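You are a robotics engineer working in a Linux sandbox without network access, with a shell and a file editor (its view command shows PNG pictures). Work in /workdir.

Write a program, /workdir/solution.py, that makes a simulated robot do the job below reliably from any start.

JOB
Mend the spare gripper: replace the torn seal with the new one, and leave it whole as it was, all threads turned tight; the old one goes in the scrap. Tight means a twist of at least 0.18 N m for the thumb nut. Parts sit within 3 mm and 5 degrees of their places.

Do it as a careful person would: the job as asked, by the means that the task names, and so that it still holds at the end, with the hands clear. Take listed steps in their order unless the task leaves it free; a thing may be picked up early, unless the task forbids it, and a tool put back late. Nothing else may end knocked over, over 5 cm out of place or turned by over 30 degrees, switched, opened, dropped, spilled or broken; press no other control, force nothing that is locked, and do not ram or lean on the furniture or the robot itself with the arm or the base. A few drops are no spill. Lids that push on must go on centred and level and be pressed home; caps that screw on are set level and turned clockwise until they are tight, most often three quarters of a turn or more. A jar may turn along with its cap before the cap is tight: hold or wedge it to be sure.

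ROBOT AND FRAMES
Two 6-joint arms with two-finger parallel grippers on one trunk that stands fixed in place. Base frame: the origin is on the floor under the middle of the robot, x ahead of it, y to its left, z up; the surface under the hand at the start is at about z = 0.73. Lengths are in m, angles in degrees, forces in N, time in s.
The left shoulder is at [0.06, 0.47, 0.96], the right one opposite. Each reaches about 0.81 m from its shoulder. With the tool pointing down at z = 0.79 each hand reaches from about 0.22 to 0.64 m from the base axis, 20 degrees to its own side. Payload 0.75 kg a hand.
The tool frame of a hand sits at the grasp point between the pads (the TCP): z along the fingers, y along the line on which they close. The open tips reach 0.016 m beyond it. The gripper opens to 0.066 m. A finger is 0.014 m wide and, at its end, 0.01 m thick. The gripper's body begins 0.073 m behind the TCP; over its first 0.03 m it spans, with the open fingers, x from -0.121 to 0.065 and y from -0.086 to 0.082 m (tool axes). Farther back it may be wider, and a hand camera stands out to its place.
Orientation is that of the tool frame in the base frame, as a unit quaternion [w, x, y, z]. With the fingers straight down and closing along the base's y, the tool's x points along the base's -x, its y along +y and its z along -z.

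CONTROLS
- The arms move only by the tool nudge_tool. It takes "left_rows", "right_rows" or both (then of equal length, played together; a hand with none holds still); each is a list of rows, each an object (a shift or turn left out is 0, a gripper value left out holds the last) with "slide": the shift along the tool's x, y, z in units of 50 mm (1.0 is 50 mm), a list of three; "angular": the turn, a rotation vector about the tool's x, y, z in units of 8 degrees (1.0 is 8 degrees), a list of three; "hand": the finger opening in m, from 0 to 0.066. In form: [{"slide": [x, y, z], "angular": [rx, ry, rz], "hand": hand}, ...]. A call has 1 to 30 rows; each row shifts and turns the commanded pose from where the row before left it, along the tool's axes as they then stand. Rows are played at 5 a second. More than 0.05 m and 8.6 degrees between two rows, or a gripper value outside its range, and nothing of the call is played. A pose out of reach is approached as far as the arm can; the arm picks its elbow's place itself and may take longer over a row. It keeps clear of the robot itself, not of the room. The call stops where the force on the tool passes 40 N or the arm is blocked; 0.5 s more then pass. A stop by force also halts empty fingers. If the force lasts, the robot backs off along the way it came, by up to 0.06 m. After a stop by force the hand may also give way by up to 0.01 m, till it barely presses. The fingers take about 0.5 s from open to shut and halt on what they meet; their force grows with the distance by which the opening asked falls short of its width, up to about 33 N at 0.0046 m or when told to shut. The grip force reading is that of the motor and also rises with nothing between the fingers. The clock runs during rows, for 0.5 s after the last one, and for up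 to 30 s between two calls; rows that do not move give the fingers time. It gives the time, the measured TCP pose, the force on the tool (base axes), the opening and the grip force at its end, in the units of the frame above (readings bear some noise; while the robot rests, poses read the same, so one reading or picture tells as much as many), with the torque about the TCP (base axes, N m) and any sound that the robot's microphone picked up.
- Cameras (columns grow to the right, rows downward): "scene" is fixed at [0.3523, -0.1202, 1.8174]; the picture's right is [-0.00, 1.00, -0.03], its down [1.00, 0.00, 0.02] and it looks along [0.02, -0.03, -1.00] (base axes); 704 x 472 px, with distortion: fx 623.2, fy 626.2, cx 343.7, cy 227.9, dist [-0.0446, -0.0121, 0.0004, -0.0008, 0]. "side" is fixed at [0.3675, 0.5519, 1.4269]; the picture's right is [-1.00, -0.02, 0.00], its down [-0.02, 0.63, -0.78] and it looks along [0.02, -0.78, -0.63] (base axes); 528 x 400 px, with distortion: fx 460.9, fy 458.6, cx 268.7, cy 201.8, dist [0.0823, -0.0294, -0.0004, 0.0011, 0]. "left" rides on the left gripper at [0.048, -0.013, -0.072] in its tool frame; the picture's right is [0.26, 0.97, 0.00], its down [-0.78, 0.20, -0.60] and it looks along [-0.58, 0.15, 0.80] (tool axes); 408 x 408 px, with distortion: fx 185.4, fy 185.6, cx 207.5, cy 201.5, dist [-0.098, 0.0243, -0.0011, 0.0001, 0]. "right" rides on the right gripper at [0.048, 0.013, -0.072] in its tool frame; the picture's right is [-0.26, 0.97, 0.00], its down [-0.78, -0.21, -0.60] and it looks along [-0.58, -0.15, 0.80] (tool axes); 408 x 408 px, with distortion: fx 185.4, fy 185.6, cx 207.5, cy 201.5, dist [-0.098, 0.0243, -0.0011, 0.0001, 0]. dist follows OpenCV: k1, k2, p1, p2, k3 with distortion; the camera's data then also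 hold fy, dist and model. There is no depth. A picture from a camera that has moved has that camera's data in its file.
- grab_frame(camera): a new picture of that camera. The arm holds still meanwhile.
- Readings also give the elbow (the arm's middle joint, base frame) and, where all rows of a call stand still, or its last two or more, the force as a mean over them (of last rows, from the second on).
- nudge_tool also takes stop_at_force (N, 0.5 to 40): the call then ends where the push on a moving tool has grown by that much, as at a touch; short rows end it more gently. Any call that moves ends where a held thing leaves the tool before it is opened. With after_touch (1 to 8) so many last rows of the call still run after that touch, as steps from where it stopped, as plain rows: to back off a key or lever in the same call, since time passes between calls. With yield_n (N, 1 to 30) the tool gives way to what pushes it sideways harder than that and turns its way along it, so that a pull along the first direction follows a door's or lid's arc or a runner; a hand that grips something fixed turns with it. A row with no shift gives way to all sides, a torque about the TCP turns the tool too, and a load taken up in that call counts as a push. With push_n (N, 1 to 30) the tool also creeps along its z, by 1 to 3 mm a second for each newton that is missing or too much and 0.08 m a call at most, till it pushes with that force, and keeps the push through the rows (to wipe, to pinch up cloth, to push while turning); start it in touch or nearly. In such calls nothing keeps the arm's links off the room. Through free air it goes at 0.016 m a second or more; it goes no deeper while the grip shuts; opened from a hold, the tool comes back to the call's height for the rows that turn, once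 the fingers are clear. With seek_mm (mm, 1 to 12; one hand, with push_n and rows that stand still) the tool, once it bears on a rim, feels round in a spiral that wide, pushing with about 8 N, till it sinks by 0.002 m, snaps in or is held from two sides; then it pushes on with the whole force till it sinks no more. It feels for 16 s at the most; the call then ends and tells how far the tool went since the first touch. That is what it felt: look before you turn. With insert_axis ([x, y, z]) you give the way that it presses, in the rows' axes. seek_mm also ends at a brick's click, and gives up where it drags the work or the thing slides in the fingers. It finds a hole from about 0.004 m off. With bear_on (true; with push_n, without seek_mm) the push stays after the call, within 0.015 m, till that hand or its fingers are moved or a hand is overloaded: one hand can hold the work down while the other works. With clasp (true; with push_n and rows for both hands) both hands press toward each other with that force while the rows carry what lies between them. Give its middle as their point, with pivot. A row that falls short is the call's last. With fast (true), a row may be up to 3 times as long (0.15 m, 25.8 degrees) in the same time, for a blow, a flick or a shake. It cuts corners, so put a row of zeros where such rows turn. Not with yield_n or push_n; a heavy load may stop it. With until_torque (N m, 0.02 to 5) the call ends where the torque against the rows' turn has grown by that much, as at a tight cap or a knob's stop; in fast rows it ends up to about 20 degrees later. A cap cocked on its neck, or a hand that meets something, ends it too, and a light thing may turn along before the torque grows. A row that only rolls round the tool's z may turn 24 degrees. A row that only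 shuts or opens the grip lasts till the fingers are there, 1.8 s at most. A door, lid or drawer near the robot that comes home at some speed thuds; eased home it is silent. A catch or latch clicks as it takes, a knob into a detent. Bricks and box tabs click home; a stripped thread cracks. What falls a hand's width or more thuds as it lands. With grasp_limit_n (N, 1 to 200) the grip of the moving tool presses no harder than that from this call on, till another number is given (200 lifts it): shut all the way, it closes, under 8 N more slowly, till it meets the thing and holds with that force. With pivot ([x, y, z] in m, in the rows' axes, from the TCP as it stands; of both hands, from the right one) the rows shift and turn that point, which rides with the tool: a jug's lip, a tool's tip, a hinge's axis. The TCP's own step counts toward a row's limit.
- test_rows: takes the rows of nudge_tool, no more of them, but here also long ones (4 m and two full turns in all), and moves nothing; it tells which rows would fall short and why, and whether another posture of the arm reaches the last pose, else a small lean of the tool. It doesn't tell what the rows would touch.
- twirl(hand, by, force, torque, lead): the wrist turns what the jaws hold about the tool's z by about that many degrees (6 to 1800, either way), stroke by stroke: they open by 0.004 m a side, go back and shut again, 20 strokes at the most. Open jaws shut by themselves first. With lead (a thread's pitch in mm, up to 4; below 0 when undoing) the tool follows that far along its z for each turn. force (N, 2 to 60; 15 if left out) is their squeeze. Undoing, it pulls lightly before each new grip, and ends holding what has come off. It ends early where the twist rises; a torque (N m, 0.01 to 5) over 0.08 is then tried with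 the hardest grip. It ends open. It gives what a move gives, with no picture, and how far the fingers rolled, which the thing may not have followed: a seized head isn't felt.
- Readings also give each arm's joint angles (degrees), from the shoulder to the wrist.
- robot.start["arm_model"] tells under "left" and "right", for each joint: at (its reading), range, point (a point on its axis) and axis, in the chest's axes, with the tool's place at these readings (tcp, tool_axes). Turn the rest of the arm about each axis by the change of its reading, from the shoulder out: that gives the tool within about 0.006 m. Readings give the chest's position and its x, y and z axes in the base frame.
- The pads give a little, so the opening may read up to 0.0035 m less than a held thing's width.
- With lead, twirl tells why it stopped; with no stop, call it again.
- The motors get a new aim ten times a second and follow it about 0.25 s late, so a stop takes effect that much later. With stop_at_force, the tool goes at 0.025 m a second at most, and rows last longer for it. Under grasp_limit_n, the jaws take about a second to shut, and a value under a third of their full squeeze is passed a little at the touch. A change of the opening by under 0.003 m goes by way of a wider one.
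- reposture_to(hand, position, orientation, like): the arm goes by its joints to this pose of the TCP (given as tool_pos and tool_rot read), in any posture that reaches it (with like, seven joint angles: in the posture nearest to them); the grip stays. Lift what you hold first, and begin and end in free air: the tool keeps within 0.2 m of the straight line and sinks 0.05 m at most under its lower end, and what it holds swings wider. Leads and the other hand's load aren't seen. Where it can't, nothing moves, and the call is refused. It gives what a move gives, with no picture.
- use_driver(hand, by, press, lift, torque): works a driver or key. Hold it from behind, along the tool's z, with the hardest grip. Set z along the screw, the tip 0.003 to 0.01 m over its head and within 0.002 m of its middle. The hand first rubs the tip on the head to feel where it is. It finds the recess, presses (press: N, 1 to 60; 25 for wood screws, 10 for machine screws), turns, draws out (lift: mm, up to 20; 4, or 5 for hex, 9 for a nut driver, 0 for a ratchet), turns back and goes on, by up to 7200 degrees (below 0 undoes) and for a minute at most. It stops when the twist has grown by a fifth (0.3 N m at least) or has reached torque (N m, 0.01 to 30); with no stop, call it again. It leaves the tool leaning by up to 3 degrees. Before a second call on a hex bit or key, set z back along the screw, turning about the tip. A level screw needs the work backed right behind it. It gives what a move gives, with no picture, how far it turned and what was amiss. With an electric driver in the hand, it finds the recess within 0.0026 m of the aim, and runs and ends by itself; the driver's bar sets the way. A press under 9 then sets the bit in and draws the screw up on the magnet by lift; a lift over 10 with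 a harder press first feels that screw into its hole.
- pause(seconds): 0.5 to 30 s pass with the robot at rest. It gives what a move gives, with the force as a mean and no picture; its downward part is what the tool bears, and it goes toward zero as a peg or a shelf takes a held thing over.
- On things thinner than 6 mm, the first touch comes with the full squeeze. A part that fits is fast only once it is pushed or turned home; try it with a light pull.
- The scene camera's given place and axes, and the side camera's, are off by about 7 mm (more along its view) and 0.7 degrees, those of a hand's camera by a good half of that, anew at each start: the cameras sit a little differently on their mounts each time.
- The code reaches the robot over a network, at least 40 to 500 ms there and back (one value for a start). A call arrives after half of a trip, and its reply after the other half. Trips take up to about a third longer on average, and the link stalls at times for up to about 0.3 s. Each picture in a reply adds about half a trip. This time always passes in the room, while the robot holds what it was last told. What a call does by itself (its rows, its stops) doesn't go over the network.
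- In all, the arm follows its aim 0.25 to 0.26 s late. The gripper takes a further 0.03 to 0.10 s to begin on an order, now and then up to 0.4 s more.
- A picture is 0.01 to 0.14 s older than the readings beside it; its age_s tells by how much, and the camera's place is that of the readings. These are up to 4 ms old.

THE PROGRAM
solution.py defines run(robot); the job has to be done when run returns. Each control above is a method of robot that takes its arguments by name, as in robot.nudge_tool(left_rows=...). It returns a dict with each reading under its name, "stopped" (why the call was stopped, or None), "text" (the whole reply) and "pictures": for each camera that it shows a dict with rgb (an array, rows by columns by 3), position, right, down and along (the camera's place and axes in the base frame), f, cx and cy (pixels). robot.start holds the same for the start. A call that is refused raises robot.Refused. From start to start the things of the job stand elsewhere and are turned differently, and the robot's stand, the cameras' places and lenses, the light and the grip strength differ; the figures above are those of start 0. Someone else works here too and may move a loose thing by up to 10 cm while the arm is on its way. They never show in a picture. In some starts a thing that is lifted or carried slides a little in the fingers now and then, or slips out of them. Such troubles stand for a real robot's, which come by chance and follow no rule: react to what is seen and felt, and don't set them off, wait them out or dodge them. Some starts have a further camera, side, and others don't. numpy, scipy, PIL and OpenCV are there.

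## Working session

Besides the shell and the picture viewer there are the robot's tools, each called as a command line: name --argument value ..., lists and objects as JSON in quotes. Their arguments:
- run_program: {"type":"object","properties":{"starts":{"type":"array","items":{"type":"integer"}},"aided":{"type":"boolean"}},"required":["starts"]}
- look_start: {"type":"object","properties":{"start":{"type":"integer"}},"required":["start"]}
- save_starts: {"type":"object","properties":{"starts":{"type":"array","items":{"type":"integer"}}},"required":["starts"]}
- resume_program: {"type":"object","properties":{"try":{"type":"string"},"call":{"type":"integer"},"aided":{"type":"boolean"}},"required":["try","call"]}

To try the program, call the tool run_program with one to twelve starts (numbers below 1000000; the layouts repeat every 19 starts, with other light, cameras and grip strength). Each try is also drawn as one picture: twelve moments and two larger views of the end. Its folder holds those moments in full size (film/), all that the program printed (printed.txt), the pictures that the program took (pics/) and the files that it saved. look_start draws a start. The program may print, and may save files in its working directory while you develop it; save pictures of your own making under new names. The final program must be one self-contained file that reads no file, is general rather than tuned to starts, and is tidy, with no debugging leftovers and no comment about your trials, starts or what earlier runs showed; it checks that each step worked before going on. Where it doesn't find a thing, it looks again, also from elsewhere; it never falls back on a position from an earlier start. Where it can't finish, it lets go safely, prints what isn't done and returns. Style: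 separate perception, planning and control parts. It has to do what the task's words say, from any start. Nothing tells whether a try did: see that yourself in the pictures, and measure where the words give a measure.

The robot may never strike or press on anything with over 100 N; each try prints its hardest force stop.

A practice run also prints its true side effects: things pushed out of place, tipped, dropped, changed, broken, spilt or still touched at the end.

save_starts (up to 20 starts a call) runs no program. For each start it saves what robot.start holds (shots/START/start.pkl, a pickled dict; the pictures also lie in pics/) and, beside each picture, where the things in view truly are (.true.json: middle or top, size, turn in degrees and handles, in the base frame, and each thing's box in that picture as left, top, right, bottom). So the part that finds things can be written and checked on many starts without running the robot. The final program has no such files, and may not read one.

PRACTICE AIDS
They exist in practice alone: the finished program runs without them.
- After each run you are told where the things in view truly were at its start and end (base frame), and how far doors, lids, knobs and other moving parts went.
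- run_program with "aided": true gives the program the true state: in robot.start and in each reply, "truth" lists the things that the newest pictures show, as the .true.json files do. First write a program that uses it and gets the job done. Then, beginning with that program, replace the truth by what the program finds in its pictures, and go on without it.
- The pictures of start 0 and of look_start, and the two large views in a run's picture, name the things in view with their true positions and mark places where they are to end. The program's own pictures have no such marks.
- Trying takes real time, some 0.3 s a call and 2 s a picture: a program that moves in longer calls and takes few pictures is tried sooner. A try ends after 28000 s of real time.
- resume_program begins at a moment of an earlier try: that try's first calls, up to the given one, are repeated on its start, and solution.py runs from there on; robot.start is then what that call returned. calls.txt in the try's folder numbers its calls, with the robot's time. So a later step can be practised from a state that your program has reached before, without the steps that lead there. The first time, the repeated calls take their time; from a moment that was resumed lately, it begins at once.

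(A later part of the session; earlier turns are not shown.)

```bash
cd /workdir; cat src/a_geometry.py src/b_vision.py
```

```text
from functools import lru_cache
from itertools import islice, product, takewhile

import cv2
import numpy as np
from scipy.spatial import ConvexHull
from scipy.spatial.transform import Rotation

MM = 1e-3
DEG = np.pi / 180


# ----------------------------------------------------------------------------
# Rigid transforms
# ----------------------------------------------------------------------------

def pose(position=(0, 0, 0), rotation=None):
    T = np.eye(4)
    T[:3, 3] = position
    if rotation is not None:
        T[:3, :3] = rotation
    return T


def rot(vector):
    return cv2.Rodrigues(np.array(vector, float))[0]


def rotvec(R):
    return Rotation.from_matrix(R).as_rotvec()


def shift(x=0.0, y=0.0, z=0.0):
    return pose((x, y, z))


def turn(x=0.0, y=0.0, z=0.0):
    return pose(rotation=rot((x, y, z)))


def inv(T):
    return pose(-T[:3, :3].T @ T[:3, 3], T[:3, :3].T)


def apply(T, points):
    return np.asarray(points) @ T[:3, :3].T + T[:3, 3]


def step(twist):
    """The transform that shifts by twist[:3] and turns by twist[3:]."""
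    return pose(twist[:3], rot(twist[3:]))


def gap(A, B):
    """The twist, in A's own axes, that leads from A to B."""
    D = inv(A) @ B
    return np.r_[D[:3, 3], rotvec(D[:3, :3])]


def skew(v):
    return np.array([[0, -v[2], v[1]], [v[2], 0, -v[0]], [-v[1], v[0], 0]])


def adjoint(T):
    """Maps a twist given in frame T to the frame that T is given in."""
    R = T[:3, :3]
    return np.block([[R, skew(T[:3, 3]) @ R], [np.zeros((3, 3)), R]])


def unit(v):
    v = np.asarray(v, float)
    return v / (np.linalg.norm(v, axis=-1, keepdims=True) + 1e-12)


def wrap(angle, period=2 * np.pi):
    return (angle + period / 2) % period - period / 2


def yaw_of(T):
    return np.arctan2(T[1, 0] - T[0, 1], T[0, 0] + T[1, 1])


def tilt_of(T):
    return np.arccos(np.clip(T[2, 2], -1, 1))


def upright(position, yaw=0.0):
    return pose(position, rot((0, 0, yaw)))


def spread(shift_mm, turn_deg):
    """A diagonal pose covariance from standard deviations."""
    return np.diag(np.r_[np.broadcast_to(shift_mm, 3) * MM, np.broadcast_to(turn_deg, 3) * DEG] ** 2)


FLIP = turn(y=np.pi)


# ----------------------------------------------------------------------------
# Perception: pictures, shapes and the edge fit
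# ----------------------------------------------------------------------------

class Picture:
    """One camera picture with its lens and the pose that was reported for it."""

    def __init__(self, data):
        self.rgb = np.ascontiguousarray(data["rgb"][:, :, :3], np.uint8)
        self.height, self.width = self.rgb.shape[:2]
        self.K = np.array([[data["f"], 0, data["cx"]], [0, data.get("fy", data["f"]), data["cy"]], [0, 0, 1.0]])
        self.dist = np.array(data.get("dist", np.zeros(5)), float)
        axes = np.array([data["right"], data["down"], data["along"]], float).T
        self.reported = pose(data["position"], Rotation.from_matrix(axes).as_matrix())
        self.lab = self._balanced_lab()
        smooth = cv2.GaussianBlur(self.lab, (0, 0), 0.6)
        self.dx = cv2.Scharr(smooth, cv2.CV_32F, 1, 0, scale=1 / 32)
        self.dy = cv2.Scharr(smooth, cv2.CV_32F, 0, 1, scale=1 / 32)

    def _balanced_lab(self):
        """Lab colours, scaled so that the bench and the walls come out a fixed neutral grey."""
        rgb = self.rgb.astype(np.float32) / 255
        flat = rgb[::3, ::3].reshape(-1, 3)
        top, low = flat.max(1), flat.min(1)
        plain = (top - low < 0.33 * top) & (top < 0.98) & (top > 0.45 * np.percentile(top, 90))
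        grey = np.median(flat[plain] if plain.sum() > 50 else flat, 0) + 1e-3
        self.balanced = rgb * (0.62 / grey).astype(np.float32)
        return cv2.cvtColor(np.clip(self.balanced, 0, 1), cv2.COLOR_RGB2Lab)

    def project(self, points):
        """Pixels of points given in the camera's frame."""
        z = np.maximum(points[..., 2], 1e-4)
        x, y = np.clip(points[..., 0] / z, -3, 3), np.clip(points[..., 1] / z, -3, 3)
        k1, k2, p1, p2, k3 = self.dist
        r2 = x * x + y * y
        bounded = np.minimum(r2, 2.0 * (self.width / self.K[0, 0]) ** 2 / 3)
        radial = 1 + bounded * (k1 + bounded * (k2 + bounded * k3))
        u = x * radial + 2 * p1 * x * y + p2 * (r2 + 2 * x * x)
        v = y * radial + 2 * p2 * x * y + p1 * (r2 + 2 * y * y)
        return np.stack([u * self.K[0, 0] + self.K[0, 2], v * self.K[1, 1] + self.K[1, 2]], -1)

    def rays(self, pixels):
        """Directions (z = 1) in the camera's frame through the given pixels."""
        pixels = np.asarray(pixels, float).reshape(-1, 1, 2)
        stop = (cv2.TERM_CRITERIA_COUNT, 20, 0)
        xy = cv2.undistortPointsIter(pixels, self.K, self.dist, None, None, stop)[:, 0]
        return np.c_[xy, np.ones(len(xy))]

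    def inside(self, pixels, border=2):
        u, v = pixels[..., 0], pixels[..., 1]
        return (u > border) & (v > border) & (u < self.width - 1 - border) & (v < self.height - 1 - border)

    @staticmethod
    def sample(image, pixels):
        grid = np.atleast_3d(pixels.T).T.astype(np.float32) if pixels.ndim == 2 else pixels.astype(np.float32)
        values = cv2.remap(image, grid[..., 0], grid[..., 1], cv2.INTER_LINEAR, borderMode=cv2.BORDER_REPLICATE)
        return values[0] if pixels.ndim == 2 else values


# What an edge looks like: the direction, in Lab, in which the inside differs from the outside.
ANY = (0.0, 0.0, 0.0)
DARK = (-1.0, 0.0, 0.0)
LIGHT = (1.0, 0.0, 0.0)
YELLOW = (0.0, 0.1, 1.0)
BLUE = (0.0, 0.0, -1.0)
NAVY = (-0.7, 0.0, -0.7)
RED = (0.0, 1.0, 0.3)


class Shape:
    """Edge samples of a rigid thing, and the convex solids with which it hides others."""

    FIELDS = ("point", "tangent", "face", "wall", "outward", "look", "outline_only", "crease_only", "weight")

    def __init__(self):
        self.samples = {name: [] for name in self.FIELDS}
        self.solids = []
        self.corners = []

    def add(self, point, tangent, face, wall, outward=None, look=ANY, only=None, weight=1.0):
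        """Edge points between two faces; `outward` leads away from the side that `look` describes."""
        count = len(point)
        outward = wall if outward is None else outward
        for name, value in zip(self.FIELDS[:6], (point, unit(tangent), unit(face), unit(wall), unit(outward), look)):
            self.samples[name].append(np.broadcast_to(np.asarray(value, float), (count, 3)))
        for name, value in zip(self.FIELDS[6:], (only == "outline", only == "crease", weight)):
            self.samples[name].append(np.full(count, value))

    def line(self, a, b, face, wall, pitch=2.5 * MM, **options):
        a, b = np.asarray(a, float), np.asarray(b, float)
        count = max(2, round(float(np.linalg.norm(b - a)) / pitch))
        t = (np.arange(count)[:, None] + 1) / (count + 1)
        self.add(a + t * (b - a), b - a, face, wall, **options)

    def circle(self, centre, radius, up, hole=False, count=32, **options):
        angle = (np.arange(count) + 0.5) * 2 * np.pi / count
        radial = np.c_[np.cos(angle), np.sin(angle), np.zeros(count)]
        wall = -radial if hole else radial
        face = np.array([0, 0, up])
        self.add(np.asarray(centre) + radius * radial, np.cross([0, 0, 1], radial), face,
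                 face if hole else wall, outward=-wall if hole else None, **options)

    def opening(self, centre, half_x, half_y, **options):
        """The rim of a rectangular hole in a face that looks up."""
        signs = np.array([[1, 1, 0], [-1, 1, 0], [-1, -1, 0], [1, -1, 0]])
        corner = np.asarray(centre) + signs * [half_x, half_y, 0]
        for k in range(4):
            outward = signs[k] + signs[(k + 1) % 4]
            self.line(corner[k], corner[(k + 1) % 4], (0, 0, 1), (0, 0, 1), outward=outward, **options)

    def solid(self, corners):
        corners = np.asarray(corners, float)
        self.solids.append(np.unique(np.round(ConvexHull(corners).equations, 7), axis=0))
        self.corners.append(corners)

    def block(self, low, high, z0, z1, top=None, edges="tsb", hides=True, **options):
        """A box, or with `top` a tapered one; `edges` picks its top, side and bottom edges."""
        def ring(lo, hi, z):
            return np.array([[hi[0], hi[1], z], [lo[0], hi[1], z], [lo[0], lo[1], z], [hi[0], lo[1], z]])
        under, over = ring(low, high, z0), ring(*(top or (low, high)), z1)
        walls = [np.cross(under[(k + 1) % 4] - under[k], over[k] - under[k]) for k in range(4)]
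        for k in range(4):
            following = (k + 1) % 4
            if "t" in edges:
                self.line(over[k], over[following], (0, 0, 1), walls[k], **options)
            if "b" in edges:
                self.line(under[k], under[following], (0, 0, -1), walls[k], **options)
            if "s" in edges:
                self.line(under[k], over[k], walls[k - 1], walls[k], **options)
        if hides:
            self.solid(np.r_[under, over])

    def cylinder(self, centre, radius, z0, z1):
        angle = np.arange(12) * np.pi / 6
        ring = np.asarray(centre) + radius * np.c_[np.cos(angle), np.sin(angle)]
        self.solid(np.r_[np.c_[ring, np.full(12, z0)], np.c_[ring, np.full(12, z1)]])

    def include(self, other, T=np.eye(4), edges=True):
        if edges:
            for name in self.FIELDS:
                value = getattr(other, name)
                if name == "point":
                    value = apply(T, value)
                elif name in ("tangent", "face", "wall", "outward"):
                    value = value @ T[:3, :3].T
                self.samples[name].append(value)
        for corners in other.corners:
            self.solid(apply(T, corners))
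        return self

    def done(self):
        for name, parts in self.samples.items():
            setattr(self, name, np.concatenate(parts) if parts else np.zeros((0, 3)))
        most = max(map(len, self.solids))
        self.planes = np.array([np.resize(planes, (most, 4)) for planes in self.solids], np.float32).transpose(1, 0, 2)
        return self

    def thinned(self, count):
        """A copy with at most so many samples."""
        thin = Shape()
        thin.planes = self.planes
        for name in self.FIELDS:
            setattr(thin, name, getattr(self, name)[::len(self.point) // count + 1])
        return thin

    def hides(self, eye, points, margin=0.0):
        """Which of the points cannot be seen from the eye; all in the shape's frame."""
        start = np.float32(self.planes[..., :3] @ eye + self.planes[..., 3] - margin)[..., None]
        rate = self.planes[..., :3] @ np.float32(points - eye).T + np.float32(1e-12)
        crossing = -start / rate
        enter = np.where(rate < 0, crossing, 0).max(0)
        leave = np.where(rate < 0, 1, crossing).min(0)
        return (np.maximum(enter, 0) < np.minimum(leave, 1)).any(0)


class Outline:
    """The visible edge samples of a shape at pose T in the camera's frame, and how they move with it."""

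    def __init__(self, picture, shape, T, blockers=(), spacing=1.5):
        eye = inv(T)[:3, 3]
        sight = unit(eye - shape.point)
        grazing = 0.4 * np.all(shape.face == shape.wall, 1)
        front_face = np.sum(sight * shape.face, 1) > grazing
        front_wall = np.sum(sight * shape.wall, 1) > grazing
        keep = front_face | front_wall
        keep &= ~(shape.outline_only & front_face & front_wall)
        keep &= ~(shape.crease_only & (front_face != front_wall))
        seen = apply(T, shape.point)
        pixel = picture.project(seen)
        keep &= picture.inside(pixel, 3) & (seen[:, 2] > 0.01)
        index = np.flatnonzero(keep)
        index = index[~shape.hides(eye, shape.point[index], -0.15 * MM)]
        for blocker, place, margin in blockers:
            back = inv(place)
            index = index[~blocker.hides(back[:3, 3], apply(back, seen[index]), margin)]
        R, point = T[:3, :3], shape.point[index]
        seen, pixel = seen[index], pixel[index]
        lens = np.stack([(picture.project(seen + 1e-5 * axis) - pixel) / 1e-5 for axis in R.T], -1)

        def flow(direction):
            return np.einsum("nij,nj->ni", lens, direction[index])

        along = flow(shape.tangent)
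        normal = unit(along[:, ::-1] * [1, -1])
        outline = (front_face != front_wall)[index, None]
        away = np.where(outline, flow(shape.face + shape.wall), flow(shape.outward))
        normal *= np.where(np.sum(normal * away, 1) < 0, -1, 1)[:, None]
        pull = np.einsum("ni,nij->nj", normal, lens)
        self.index, self.pixel, self.normal = index, pixel, normal
        self.jacobian = np.c_[pull, np.cross(point, pull)]
        self.look = shape.look[index]
        self.weight = shape.weight[index] * np.clip(np.linalg.norm(along, axis=1) * 2.5 * MM / spacing, 0.1, 1)


class EdgeEvidence:
    """Colour steps found across each sample of an outline, within `reach` pixels."""

    PITCH = 0.5
    FAINT, CLEAR = 0.8, 3.0

    def __init__(self, picture, outline, reach):
        self.outline = outline
        self.offset = np.arange(-reach, reach + 0.01, self.PITCH)
        normal = outline.normal[:, None]
        tangent = normal[..., ::-1] * [1, -1]
        grid = outline.pixel[:, None] + self.offset[None, :, None] * normal
        dx = sum(picture.sample(picture.dx, grid + side * tangent) for side in (-0.7, 0.7)) / 2
        dy = sum(picture.sample(picture.dy, grid + side * tangent) for side in (-0.7, 0.7)) / 2
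        across = dx * normal[..., :1] + dy * normal[..., 1:]
        lengthwise = dx * tangent[..., :1] + dy * tangent[..., 1:]
        look = outline.look[:, None]
        free = ~outline.look.any(1)[:, None]
        strength = np.where(free, np.linalg.norm(across, axis=2), -np.sum(across * look, 2))
        askew = np.where(free, np.linalg.norm(lengthwise, axis=2), np.abs(np.sum(lengthwise * look, 2)))
        before, here, after = strength[:, :-2], strength[:, 1:-1], strength[:, 2:]
        peak = (here > before) & (here >= after) & (here > self.FAINT)
        straight = np.clip(2 - 3.5 * askew[:, 1:-1] / np.maximum(here, 1e-6), 0, 1)
        excess = np.maximum(here - self.FAINT, 0)
        quality = np.where(peak, straight * excess / (excess + self.CLEAR), 0)
        where = self.offset[1:-1] + self.PITCH * 0.5 * (before - after) / np.minimum(before - 2 * here + after, -1e-9)
        best = np.argsort(-quality, 1)[:, :max(3, int(reach // 2) + 2)]
        self.quality = np.take_along_axis(quality, best, 1)
        self.where = np.where(self.quality > 0, np.take_along_axis(where, best, 1), 1e3)

    def support(self, moved, sigma):
        """Support from each candidate step when the samples have moved so many pixels."""
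        return self.quality * np.exp(-0.5 * ((self.where - moved[..., None]) / sigma) ** 2)

    def score(self, moved, sigma):
        return np.log1p(self.support(moved, sigma).max(-1) / 0.15) @ self.outline.weight

    def equations(self, moved, sigma):
        """Weights and aims (pixels) of the samples for one step of the robust fit."""
        support = self.support(moved, sigma)
        share = support / (support.sum(1, keepdims=True) + 0.1)
        total = share.sum(1)
        return total * self.outline.weight, (share * self.where).sum(1) / np.maximum(total, 1e-9)


class Fit:
    """A shape's pose in the camera's frame, its covariance and how well the picture bears it out."""

    def __init__(self, T, covariance, information=np.zeros((6, 6)), match=0.0, count=0.0, score=0.0):
        self.T, self.covariance, self.information = T, covariance, information
        self.match, self.count, self.score = match, count, score


EDGE_NOISE = 0.9


def settle_edges(evidence, twist, prior_twist, prior_information, sigmas):
    """Robust least squares on linearised edges; returns the twist and the edges' information."""
    J = evidence.outline.jacobian
    for sigma in sigmas:
        weight, aim = evidence.equations(J @ twist, sigma)
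        weight = weight / max(EDGE_NOISE, sigma) ** 2
        information = J.T @ (J * weight[:, None])
        twist = np.linalg.solve(information + prior_information,
                                J.T @ (weight * aim) + prior_information @ prior_twist)
    return twist, information


def polish(picture, shape, T, prior, prior_information, blockers, rounds=2):
    """Draws the shape onto the nearest edges."""
    for _ in range(rounds):
        outline = Outline(picture, shape, T, blockers)
        if len(outline.index) < 6:
            return None
        evidence = EdgeEvidence(picture, outline, 3.5)
        twist, information = settle_edges(evidence, np.zeros(6), gap(T, prior), prior_information, (1.0, 0.8, 0.6, 0.6))
        T = T @ step(twist)
    moved = outline.jacobian @ twist
    off = gap(prior, T)
    count = outline.weight.sum()
    match = (evidence.support(moved, 0.8).max(1) > 0.12) @ outline.weight / count
    score = 0.5 * (evidence.score(moved, 0.7) - 0.35 * count) - 0.5 * off @ prior_information @ off
    return Fit(T, np.linalg.inv(information + prior_information), information, match, count, score)


def fit_shape(picture, shape, prior, covariance, blockers=(), tries=4):
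    """The most likely pose of a shape near a prior one, both in the camera's frame; None if out of sight."""
    outline = Outline(picture, shape, prior, blockers)
    if len(outline.index) < 6:
        return None
    J = outline.jacobian
    prior_information = np.linalg.inv(covariance)
    doubt = np.percentile(np.sqrt(np.einsum("ni,ij,nj->n", J, covariance, J)), 80)
    evidence = EdgeEvidence(picture, outline, float(np.clip(np.ceil(2.5 * doubt + 2), 4, 16)))
    normal = np.random.default_rng(0).standard_normal((300, 6))
    normal[0] = 0
    twists = normal @ np.linalg.cholesky(covariance).T
    coarse = float(np.clip(0.4 * doubt, 1.0, 2.5))
    ranking = np.argsort(-(0.5 * evidence.score(twists @ J.T, coarse) - 0.25 * np.sum(normal ** 2, 1)))
    found = []
    for k in [0, *ranking[:3 * tries]]:
        twist, _ = settle_edges(evidence, twists[k], np.zeros(6), prior_information, np.geomspace(coarse, 0.7, 6))
        found.append((0.5 * evidence.score(J @ twist, 0.8) - 0.5 * twist @ prior_information @ twist, twist))
    distinct = []
    for _, twist in sorted(found, key=lambda entry: -entry[0]):
        if all(np.abs(J @ (twist - other)).max() > 1.0 for other in distinct):
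            distinct.append(twist)
    fits = [polish(picture, shape, prior @ step(twist), prior, prior_information, blockers)
            for twist in distinct[:tries]]
    return max((fit for fit in fits if fit), key=lambda fit: fit.score, default=None)


class TopView(Picture):
    """A picture redrawn on the table's plane, as if its camera had looked straight down."""

    CELL = 2 * MM
    WAYS = 16

    def __init__(self, picture, camera, level, low, high):
        eye = camera[:3, 3]
        x, y = np.meshgrid(np.arange(low[0], high[0], self.CELL), np.arange(low[1], high[1], self.CELL), indexing="ij")
        seen = apply(inv(camera), np.stack([x, y, np.full_like(x, level)], -1))
        pixel = picture.project(seen)
        self.valid = picture.inside(pixel) & (seen[..., 2] > 0.02)
        self.grain = np.linalg.norm(seen, axis=2) ** 1.5 / np.sqrt(eye[2] - level) / picture.K[0, 0]
        self.camera = pose(eye, [[0, 1, 0], [1, 0, 0], [0, 0, -1]])
        self.height, self.width = x.shape
        focal, (row, column) = (eye[2] - level) / self.CELL, (eye[:2] - low) / self.CELL
        self.K = np.array([[focal, 0, column], [0, focal, row], [0, 0, 1]])
        self.lab = picture.sample(cv2.GaussianBlur(picture.lab, (0, 0), 0.6), pixel)
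        smooth = cv2.GaussianBlur(self.lab, (0, 0), 0.7)
        gain = np.clip(self.grain / self.CELL, 1, 3).astype(np.float32)[..., None]
        self.dx = cv2.Scharr(smooth, cv2.CV_32F, 1, 0, scale=1 / 32) * gain
        self.dy = cv2.Scharr(smooth, cv2.CV_32F, 0, 1, scale=1 / 32) * gain

    def project(self, points):
        return points[..., :2] / np.maximum(points[..., 2:], 1e-4) * self.K[0, 0] + self.K[:2, 2]

    def inside(self, pixels, border=0):
        return np.ones(pixels.shape[:-1], bool)

    def answers(self, look, slack):
        """For each way that an edge with this look may face, how well each cell speaks for one nearby."""
        maps = []
        for angle in np.arange(self.WAYS) * 2 * np.pi / self.WAYS:
            c, s = np.float32([np.cos(angle), np.sin(angle)])
            across, lengthwise = self.dx * c + self.dy * s, self.dy * c - self.dx * s
            if any(look):
                strength, askew = -across @ np.float32(look), np.abs(lengthwise @ np.float32(look))
            else:
                strength, askew = np.linalg.norm(across, axis=2), np.linalg.norm(lengthwise, axis=2)
            excess = np.maximum(strength - 0.7, 0)
            quality = excess / (excess + 1.5) * np.clip(2 - 3.2 * askew / np.maximum(strength, 1e-6), 0, 1)
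            maps.append(cv2.GaussianBlur(cv2.dilate(quality, disc(slack / self.CELL)), (0, 0), 0.8))
        clutter = cv2.blur(np.mean(maps, 0), (15, 15))
        return (np.array(maps) - clutter - 0.15) * self.valid


def disc(radius):
    side = 2 * int(round(radius)) + 1
    return cv2.getStructuringElement(cv2.MORPH_ELLIPSE, (side, side))


def sweep(top, shape, rests, tiles, slack):
    """Slides a shape, in each of the rests, over the tiles; returns the best pose on each, best first."""
    shape = shape.thinned(260)
    looks, layer = np.unique(shape.look, axis=0, return_inverse=True)
    maps = np.concatenate([top.answers(look, slack) for look in looks])
    back, found = inv(top.camera), []
    for centre, half in tiles:
        steps = np.arange(-half, half + 1e-6, 1.5 * slack)
        for rest in rests:
            T = shift(*centre) @ rest
            outline = Outline(top, shape, back @ T)
            index, normal = outline.index, outline.normal
            way = np.round(np.arctan2(normal[:, 1], normal[:, 0]) * top.WAYS / (2 * np.pi)).astype(int) % top.WAYS
            moved = top.K[0, 0] / apply(back @ T, shape.point[index])[:, 2:] * steps
            columns, rows = np.round(outline.pixel.T[..., None] + moved).astype(int)
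            votes = maps[(layer.ravel()[index] * top.WAYS + way)[:, None, None],
                         np.clip(rows, 0, top.height - 1)[:, :, None], np.clip(columns, 0, top.width - 1)[:, None]]
            score = np.tensordot(outline.weight / (outline.weight.sum() + 1e-9), votes, 1)
            row, column = np.unravel_index(score.argmax(), score.shape)
            found.append((score[row, column], shift(steps[row], steps[column]) @ T))
    return [T for _, T in sorted(found, key=lambda entry: -entry[0])]
```

```bash
cd /workdir; cat src/c_models.py src/d_calibration.py src/d_world.py
```

```text
# ----------------------------------------------------------------------------
# Perception: what the things look like
# ----------------------------------------------------------------------------
# Every thing has its frame in the middle of its underside, with its length along y.

BODY_TOP, SEAL_THICK, PLATE_THICK = 112 * MM, 10 * MM, 9 * MM
PLATE_TOP = BODY_TOP + SEAL_THICK + PLATE_THICK
BODY_UNDER = 52.7 * MM
STUD_Y, STUD_RADIUS, STUD_TOP = 63 * MM, 2.9 * MM, 142.5 * MM
POST_Y, POST_HALF, POST_TOP = 24 * MM, 5.9 * MM, 148.8 * MM
NUT_RADIUS, NUT_HIGH, NUT_NECK, NUT_COLLAR, NUT_TRAVEL = 12.15 * MM, 16 * MM, 7 * MM, 4 * MM, 6.2 * MM
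NUT_THREAD = 6.2 * 2 * np.pi
FINGER_SOCKET, FINGER_HIGH = 26.2 * MM, 78.5 * MM
BLOCK_HIGH, TRAY_FLOOR = 14 * MM, 3.5 * MM
TABLE = 0.73
TIP_REACH = 16 * MM
OPEN = 0.066


def mm(*values):
    return np.array(values, float) * MM


def jaws_shape(width):
    """The robot's own fingers in the tool's frame, with the edges that the hand's camera sees."""
    shape = Shape()
    for side in (1, -1):
        def at(x, y, z):
            return mm(x, side * y, z) + (0, side * width / 2, 0)
        near, far, inner, back = at(8.6, 0, 15.6), at(-1.7, 0, 15.6), at(-23.1, 5.75, -45), at(14.3, 14.6, -15)
        facing = (0.5, 0, -1)
        shape.line(near, far, facing, facing, outward=(0, -side, 0), look=DARK, pitch=1 * MM)
        shape.line(far, inner, facing, facing, outward=(0, -side, 0), look=DARK, pitch=1.5 * MM)
        shape.line(near, back, facing, facing, outward=(1, 0, 0), look=DARK, pitch=1.5 * MM)
        shape.solid([near, far, inner, at(-28, 7, -60), at(18, 24, -33), at(20, 7, -60), at(22, 36, -50),
                     at(-20, 36, -50), at(22, 30, -68), at(-28, 30, -68)])
    return shape.done()


def finger_shape():
    shape = Shape()
    shape.block(mm(-12.9, -12), mm(12.9, 12), 0, FINGER_SOCKET)
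    shape.block(mm(-10, -12.2), mm(10, 7.8), FINGER_SOCKET, FINGER_HIGH, top=(mm(-10, -12.2), mm(10, -4.2)), edges="ts")
    shape.block(mm(-8.6, -14.9), mm(8.6, -12.2), 50.2 * MM, 78.1 * MM, look=RED, only="outline", pitch=1.5 * MM)
    return shape.done()


def nut_shape():
    shape = Shape()
    for height, up in ((NUT_HIGH, 1), (NUT_COLLAR, -1)):
        shape.circle((0, 0, height), NUT_RADIUS, up, look=YELLOW, only="outline")
    for height, up, bore in ((NUT_HIGH, 1, 3.1 * MM), (0, -1, 3.5 * MM)):
        shape.circle((0, 0, height), bore, up, hole=True, look=NAVY, count=12)
    for angle in np.arange(16) * np.pi / 8:
        ridge, before, after = (rot((0, 0, angle + part * np.pi / 16))[:, 0] for part in (0, -1, 1))
        shape.line(NUT_RADIUS * ridge + (0, 0, NUT_COLLAR), NUT_RADIUS * ridge + (0, 0, NUT_HIGH), before, after,
                   look=YELLOW, only="outline")
    shape.circle((0, 0, 0), NUT_NECK, -1, count=20)
    shape.cylinder((0, 0), NUT_RADIUS, NUT_COLLAR, NUT_HIGH)
    shape.cylinder((0, 0), NUT_NECK, 0, NUT_COLLAR)
    return shape.done()


def slab_shape(half, thick, look, hole_look):
    """A cover plate or a seal, with two slots and two holes."""
    shape = Shape()
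    if look == ANY:
        shape.block(-half, half, 0, thick, edges="t")
    else:
        shape.block(-half, half, 0, thick, look=look, only="outline")
    for end in (1, -1):
        shape.opening((0, end * 26.95 * MM, thick), 7.7 * MM, 17.1 * MM, look=hole_look, pitch=1.5 * MM)
        shape.circle((0, end * STUD_Y, thick), 4.1 * MM, 1, hole=True, look=hole_look, count=20)
    return shape.done()


def stand_shape():
    """The foot and the body of the spare gripper."""
    shape = Shape()
    shape.block(mm(-50.5, -70.5), mm(50.5, 70.5), 0, 5.4 * MM, edges="tb", look=NAVY, only="outline")
    shape.block(mm(-23.5, -74.6), mm(23.5, 74.6), BODY_UNDER, BODY_TOP - 2 * MM, only="outline")
    for end in (1, -1):
        post = np.array([0, end * POST_Y])
        shape.block(post - POST_HALF, post + POST_HALF, BODY_TOP, POST_TOP, edges="t", pitch=1.5 * MM)
        shape.circle((0, end * STUD_Y, STUD_TOP - 1.3 * MM), STUD_RADIUS, 1, only="outline", count=12)
        shape.cylinder((0, end * STUD_Y), STUD_RADIUS, BODY_TOP, STUD_TOP - 1.3 * MM)
        shape.solid(box(12 * MM, 11 * MM, 0, 5 * MM, (0, end * 82 * MM)))
    shape.cylinder((0, 0), 31 * MM, 5 * MM, 22 * MM)
    shape.cylinder((0, 0), 24 * MM, 22 * MM, 53 * MM)
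    return shape.done()


def tray_shape():
    shape = Shape()
    shape.block(mm(-60, -105), mm(60, 105), 0, 30 * MM, edges="tb", look=RED, only="outline", pitch=4 * MM)
    return shape.done()


def box(half_x, half_y, z0, z1, centre=(0, 0)):
    return np.array([[centre[0] + i * half_x, centre[1] + j * half_y, z] for i in (-1, 1) for j in (-1, 1)
                     for z in (z0, z1)])


def lattice(xs, ys, zs):
    return np.stack(np.meshgrid(xs, ys, zs, indexing="ij"), -1).reshape(-1, 3)


def is_blue(lab):
    return lab[..., 2] < -26


def is_olive(lab):
    return (lab[..., 2] > 11) & (lab[..., 1] < 0)


def is_brass(lab):
    """Brass, also where a highlight bleaches it."""
    return ((lab[..., 2] > 15) & (np.abs(lab[..., 1] - 4) < 14)) | ((lab[..., 0] > 92) & (lab[..., 2] > 3))


def is_red(lab):
    return lab[..., 1] > 22


def is_pale(lab):
    return (np.hypot(lab[..., 1], lab[..., 2]) < 15) & (lab[..., 0] > 22)


def is_pale_or_red(lab):
    return is_pale(lab) | (lab[..., 1] > 10)


class Kind:
    """A sort of thing: its shape, its colour at some points, its symmetry and the ways in which it can lie."""

    def __init__(self, shape, colour, skin, symmetry, falls=(), leans=(), body=None):
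        self.shape, self.colour, self.skin, self.symmetry = shape, colour, skin, symmetry
        self.body = body or shape.corners
        self.hull = np.concatenate(self.body)
        self.middle = (self.hull.min(0) + self.hull.max(0)) / 2
        self.radius = np.linalg.norm((self.hull - self.middle)[:, :2], axis=1).max()
        self.slab = self.radius > 0.05
        self.alike = [turn(z=2 * np.pi * k / symmetry) for k in range(symmetry)]
        self.rests = [self.resting(angles) for angles in [(0, 0), *falls]]
        self.leans = [self.resting(angles) for angles in leans]

    def resting(self, angles):
        """The pose that is turned so about x and y, has its middle over the origin and touches the ground."""
        T = turn(*np.array(angles) * DEG)
        return shift(*-apply(T, self.middle)[:2], -apply(T, self.hull)[:, 2].min()) @ T

    def turned(self, rest):
        """The rest at each turn about the upright that looks different, in steps fine enough for a sweep."""
        period = 2 * np.pi / (self.symmetry if abs(rest[2, 2]) > 0.999 else 1)
        stride = min(15 * DEG, 9 * MM / np.linalg.norm(apply(rest, self.hull)[:, :2], axis=1).max())
        return [turn(z=yaw) @ rest for yaw in np.arange(-period / 2, period / 2, stride)]


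SLAB_LEANS = [(14, 0), (28, 0), (45, 0), (62, 0), (0, 25), (0, 50), (0, 75), (12, 25), (12, -25)]
SLAB_SKIN = lattice(mm(-18, 18), mm(-66, -44, -22, 0, 22, 44, 66), [PLATE_THICK])
PLATE = Kind(slab_shape(mm(27.8, 77.7), PLATE_THICK, ANY, DARK), is_pale, SLAB_SKIN, 2, leans=SLAB_LEANS)
NEW_SEAL = Kind(slab_shape(mm(27, 77), SEAL_THICK, BLUE, YELLOW), is_blue, SLAB_SKIN, 2, leans=SLAB_LEANS)
TORN_SEAL = Kind(slab_shape(mm(27, 77), SEAL_THICK, YELLOW, ANY), is_olive, SLAB_SKIN, 2, leans=SLAB_LEANS)
NUT = Kind(nut_shape(), is_brass, lattice(mm(-6, 6), mm(-6, 6), mm(7, 13)), 24, falls=[(90, 0), (180, 0)],
           leans=[(155, 0), (25, 0)])
NUT_REVERSED = shift(z=NUT_HIGH + NUT_COLLAR) @ FLIP
FINGER = Kind(finger_shape(), is_pale_or_red, lattice(mm(-7, 7), mm(0), mm(8, 20, 36)), 1,
              falls=[(0, 90), (0, -90), (87, 0), (-90, 0)], leans=[(-107, 0)])
TRAY = Kind(tray_shape(), is_red, lattice(mm(-50, -25, 0, 25, 50), mm(*range(-90, 91, 30)), [TRAY_FLOOR]), 2,
            body=[box(1.5 * MM, 105 * MM, 0, 30 * MM, mm(x, 0)) for x in (-58.5, 58.5)] +
                 [box(60 * MM, 1.5 * MM, 0, 30 * MM, mm(0, y)) for y in (-103.5, 103.5)])
TRAY_BOTTOM = box(60 * MM, 105 * MM, 0, TRAY_FLOOR)
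BLOCK = [box(17 * MM, 60 * MM, 0, BLOCK_HIGH)]
STAND = stand_shape()


# ----------------------------------------------------------------------------
# Perception: where the hands truly are
# ----------------------------------------------------------------------------

class Calibration:
    """Kalman filter over each arm's joint offsets and local error, and the place of the spare gripper."""

    BLOCK = {"left": 0, "right": 12}
    STAND = slice(24, 28)
    LOCAL = spread(1.0, 0.22)
    JITTER = spread(0.35, 0.06)

    def __init__(self, linkages, angles):
        self.linkages = linkages
        self.state = np.zeros(28)
        self.covariance = np.eye(28)
        self.anchor = {}
        for side, first in self.BLOCK.items():
            lever = linkages[side].jacobian(angles[side])[:3]
            information = np.eye(6) / (2.5 * DEG) ** 2 + lever.T @ lever / (10 * MM) ** 2
            self.covariance[first:first + 6, first:first + 6] = np.linalg.inv(information)
            self.covariance[first + 6:first + 12, first + 6:first + 12] = self.LOCAL
            self.anchor[side] = linkages[side].tool(angles[side])

    def place_stand(self, T):
        self.state[self.STAND] = *T[:3, 3], yaw_of(T)
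        self.covariance[self.STAND, :] = self.covariance[:, self.STAND] = 0
        self.covariance[self.STAND, self.STAND] = np.diag([0.05, 0.05, 0.005, 10 * DEG]) ** 2

    def stand(self, state=None):
        x, y, z, yaw = (self.state if state is None else state)[self.STAND]
        return upright((x, y, z), yaw)

    def offsets(self, side):
        return self.state[self.BLOCK[side]:][:6]

    def _local(self, side, read, state):
        """The local error, which fades with the distance from where it was seen."""
        away = gap(self.anchor[side], read)
        keep = np.exp(-np.linalg.norm(away[:3]) / 0.25 - np.linalg.norm(away[3:]) / (150 * DEG))
        return keep, keep * state[self.BLOCK[side] + 6:][:6]

    def true_tool(self, side, q, state=None):
        state = self.state if state is None else state
        linkage = self.linkages[side]
        T = linkage.tool(q + state[self.BLOCK[side]:][:6])
        _, local = self._local(side, linkage.tool(q), state)
        return pose(T[:3, 3] + local[:3], rot(local[3:]) @ T[:3, :3])

    def angles_for(self, side, T):
        """The angles that the motors read when the tool truly is at T."""
        linkage, offsets = self.linkages[side], self.offsets(side)
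        _, local = self._local(side, linkage.tool(linkage.angles(T) - offsets), self.state)
        return linkage.angles(pose(T[:3, 3] - local[:3], rot(-local[3:]) @ T[:3, :3])) - offsets

    def move_anchor(self, side, q):
        read = self.linkages[side].tool(q)
        keep, local = self._local(side, read, self.state)
        part = slice(self.BLOCK[side] + 6, self.BLOCK[side] + 12)
        self.state[part] = local
        self.covariance[part, :] *= keep
        self.covariance[:, part] *= keep
        self.covariance[part, part] += (1 - keep ** 2) * self.LOCAL
        self.anchor[side] = read

    def _linearise(self, side, q, mount, state):
        def seen(values):
            return inv(self.true_tool(side, q, values) @ mount) @ self.stand(values)
        T = seen(state)
        slope = np.zeros((6, 28))
        for k in [*range(self.BLOCK[side], self.BLOCK[side] + 12), *range(24, 28)]:
            slope[:, k] = gap(T, seen(state + 1e-4 * np.eye(28)[k])) / 1e-4
        carry = adjoint(inv(mount @ T))
        return T, slope, carry @ self.JITTER @ carry.T

    def expect(self, side, q, mount):
        """The spare gripper's expected pose in a hand camera's frame, and its covariance."""
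        self.move_anchor(side, q)
        T, slope, jitter = self._linearise(side, q, mount, self.state)
        return T, slope @ self.covariance @ slope.T + jitter

    def update(self, side, q, mount, fit):
        self.move_anchor(side, q)
        state = self.state.copy()
        noise = np.linalg.inv(fit.information + np.linalg.inv(spread(200, 60)))
        for _ in range(3):
            T, slope, jitter = self._linearise(side, q, mount, state)
            gain = self.covariance @ slope.T @ np.linalg.inv(slope @ self.covariance @ slope.T + jitter + noise)
            state = self.state + gain @ (gap(T, fit.T) + slope @ (state - self.state))
        self.state = state
        self.covariance -= gain @ slope @ self.covariance
        self.covariance = (self.covariance + self.covariance.T) / 2


# ----------------------------------------------------------------------------
# Perception: what lies where on the bench
# ----------------------------------------------------------------------------

CELL = TopView.CELL
MAP_LOW, MAP_HIGH = np.array([0.1, -0.8]), np.array([0.8, 0.8])
MAP_SHAPE = tuple(np.ceil((MAP_HIGH - MAP_LOW) / CELL - 1e-6).astype(int))


def cells(points):
    """Rows and columns of the bench's map under the points."""
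    index = np.round((points[..., :2] - MAP_LOW) / CELL).astype(int)
    return np.clip(index[..., 0], 0, MAP_SHAPE[0] - 1), np.clip(index[..., 1], 0, MAP_SHAPE[1] - 1)


def map_pixels(points):
    return ((points[:, :2] - MAP_LOW) / CELL)[:, ::-1]


def paint(image, pixels, value, margin):
    """Fills the hull of the pixels, grown by the margin."""
    angles = np.arange(8) * np.pi / 4
    grown = np.clip(pixels, -3000, 3000)[:, None] + margin / CELL * np.c_[np.cos(angles), np.sin(angles)]
    cv2.fillConvexPoly(image, cv2.convexHull(np.round(16 * grown.reshape(-1, 2)).astype(np.int32)), value, shift=4)


def covers(corners, point):
    """Whether a convex piece, seen from above, covers a point."""
    return cv2.pointPolygonTest(cv2.convexHull(np.float32(corners[:, :2])), tuple(point[:2]), False) >= 0


class Thing:
    """A loose thing or a part of the spare gripper. `loose` is its pose in the spare gripper's frame, if it is
    known to lie off its seat."""

    def __init__(self, name, kind, seat=None, seated=False):
        self.name, self.kind, self.seat = name, kind, seat
        self.seated = self.fast = seated
        self.turned = NUT_THREAD * (kind is NUT)
        self.loose = self.last_seen = self.spot = None
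        self.tried = []


class Bench:
    """The spare gripper, the loose things and the bare table between them."""

    def __init__(self, calibration):
        self.calibration = calibration
        ends = (1, -1)
        self.fingers = [Thing("finger", FINGER, upright((0, end * POST_Y, PLATE_TOP + MM), (end < 0) * np.pi), True)
                        for end in ends]
        self.nuts = [Thing("thumb nut", NUT, shift(0, end * STUD_Y, PLATE_TOP), True) for end in ends]
        self.plate = Thing("cover plate", PLATE, shift(z=BODY_TOP + SEAL_THICK), True)
        self.torn = Thing("torn seal", TORN_SEAL, shift(z=BODY_TOP), True)
        self.seal = Thing("new seal", NEW_SEAL, shift(z=BODY_TOP))
        self.tray = Thing("scrap tray", TRAY)
        self.things = [*self.fingers, *self.nuts, self.plate, self.torn, self.seal, self.tray]
        self.block = None
        self.seen, self.plain, self.bare, self.inland = np.zeros((4, *MAP_SHAPE), bool)
        self.strange = np.zeros(MAP_SHAPE, np.float32)

    @property
    def stand(self):
        return self.calibration.stand()

    @property
    def level(self):
        return self.stand[2, 3]

    def seat_of(self, thing):
        """Where a part sits on the spare gripper; a nut that is not screwed down sits on the stud's tip."""
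        return shift(z=NUT_TRAVEL * (thing.kind is NUT and not thing.fast)) @ thing.seat

    def where(self, thing):
        """A thing's pose in the base frame, or None if it is not known."""
        T = self.seat_of(thing) if thing.seated else thing.loose
        return None if T is None else self.stand @ T

    def note(self, thing, T):
        """Takes in where a thing was seen."""
        thing.seated = thing.seat is not None and self.sits(thing, T)
        T = shift(z=self.level - T[2, 3]) @ T if thing is self.tray else T
        thing.loose, thing.last_seen = None if thing.seated else inv(self.stand) @ T, T[:3, 3]
        thing.fast &= thing.seated
        if thing is self.seal and tilt_of(T) < 3 * DEG and abs(T[2, 3] - self.level - BLOCK_HIGH) < 6 * MM:
            self.block = upright((*thing.loose[:2, 3], 0), yaw_of(thing.loose))

    def lose(self, thing, near):
        thing.seated = thing.fast = False
        thing.loose, thing.last_seen, thing.turned = None, near, 0.0

    def sits(self, thing, T):
        """Whether a part at this pose is on its seat."""
        off, kind = inv(self.stand @ self.seat_of(thing)) @ T, thing.kind
        miss = min(np.linalg.norm(apply(off @ alike, kind.hull) - kind.hull, axis=1).max() for alike in kind.alike)
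        return miss < (5 if kind.slab else 8) * MM

    def taken(self, thing, T):
        """Whether a pose is that of the thing's twin, or lies deep in something that is not part of the job."""
        middle = apply(T, thing.kind.middle)
        twins = [self.where(other) for other in self.things if other.kind is thing.kind and other is not thing]
        return self.strange[cells(middle)] > 0.06 or any(
            np.linalg.norm(apply(twin, thing.kind.middle) - middle) < 18 * MM for twin in twins if twin is not None)

    def ground(self, point, without):
        """The level of whatever lies next under a point."""
        tray = [] if self.tray.loose is None else [apply(self.where(self.tray), TRAY_BOTTOM)]
        return max([self.level] + [corners[:, 2].max() for corners in self.solids(without) + tray
                                   if corners[:, 2].max() < point[2] and covers(corners, point)])

    def height_of(self, thing):
        """How far a thing's lowest point is over the table."""
        return apply(self.where(thing), thing.kind.hull)[:, 2].min() - self.level

    def in_tray(self, thing):
        """The share of a thing's corners that lie within the tray's walls."""
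        corners = apply(inv(self.where(self.tray)) @ self.where(thing), thing.kind.hull)
        return np.mean(np.all(np.abs(corners[:, :2]) < TRAY.hull.max(0)[:2] + 2 * MM, 1))

    def assembly(self, without=None):
        """The shape of the spare gripper as it is now."""
        shape = Shape().include(STAND)
        for thing in self.things:
            if thing.seated and thing is not without:
                shape.include(thing.kind.shape, self.seat_of(thing))
        return shape.done()

    def solids(self, without=None):
        """The corners, in the base frame, of each convex piece of what is known to stand on the table."""
        placed = [(self.stand, STAND.corners), (None if self.block is None else self.stand @ self.block, BLOCK)]
        placed += [(self.where(thing), thing.kind.body) for thing in self.things if thing is not without]
        return [apply(T, corners) for T, body in placed if T is not None for corners in body]

    def outlines(self):
        return [*self.solids(), apply(self.where(self.tray), TRAY.hull)]

    def add_view(self, top):
        """Notes where a picture shows the bare table, and where it shows something that is not known."""
        light, colour = top.lab[..., 0], np.hypot(top.lab[..., 1], top.lab[..., 2])
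        steep = np.sqrt(np.sum(top.dx ** 2 + top.dy ** 2, 2))
        near = top.valid & (top.grain < 4.5 * MM)
        known = np.zeros(MAP_SHAPE, np.uint8)
        for corners in self.outlines():
            paint(known, top.project(apply(inv(top.camera), corners)), 1, 12 * MM)
        robot = cv2.dilate(cv2.morphologyEx(np.uint8(light < 36), cv2.MORPH_OPEN, disc(3)), disc(5))
        plain = cv2.erode(np.uint8(near & (light > 40) & (colour < 9) & (steep < 1.6)), disc(2))
        _, labels, stats, _ = cv2.connectedComponentsWithStats(cv2.morphologyEx(plain, cv2.MORPH_OPEN, disc(7)))
        wide = stats[:, cv2.CC_STAT_AREA] * CELL ** 2 > 0.09 ** 2
        self.plain |= cv2.dilate(np.uint8(wide[labels] & (labels > 0)), disc(2)) > 0
        self.seen |= cv2.erode(np.uint8(near), disc(3)).astype(bool) & (known == 0) & (robot == 0)
        labels = cv2.connectedComponents(np.uint8(self.plain | (known > 0)))[1]
        self.bare |= self.plain & (labels == np.bincount(labels[self.plain], minlength=1).argmax())

    def chart(self, tops):
        """Maps the table. Right beside the known things it is taken to be bare, though they hide or shade it."""
        for top in tops:
            self.add_view(top)
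        self.strange = self.strange_heights()
        inland, beside = np.zeros((2, *MAP_SHAPE), np.uint8)
        if self.bare.any():
            paint(inland, np.argwhere(self.bare)[::7, ::-1], 1, 0)
        for corners in self.outlines():
            paint(beside, map_pixels(corners), 1, 35 * MM)
        self.inland = cv2.erode(inland, disc(15 * MM / CELL)) > 0
        self.bare |= self.inland & (beside > 0) & (self.strange == 0)

    def shun(self, point):
        """Nothing is to be put down near this point any more."""
        near = np.zeros(MAP_SHAPE, np.uint8)
        paint(near, map_pixels(point[None]), 1, 20 * MM)
        self.bare &= near == 0

    def strange_heights(self):
        """Heights for whatever else covers the table, taken to rise steeply from where the bare table ends."""
        strange = cv2.morphologyEx(np.uint8(self.seen & ~self.bare), cv2.MORPH_OPEN, disc(8))
        strange = cv2.morphologyEx(strange, cv2.MORPH_CLOSE, disc(25)) & ~self.bare
        depth = cv2.distanceTransform(cv2.dilate(strange, disc(3)), cv2.DIST_L2, 5)
        large = cv2.morphologyEx(strange, cv2.MORPH_OPEN, np.ones((35, 35), np.uint8))
        run = np.cumsum(large, 0, np.float32)
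        behind = run - np.maximum.accumulate(np.where(large, 0, run), 0)
        return np.minimum(2.2 * CELL * np.maximum(depth, behind), 0.28)
```

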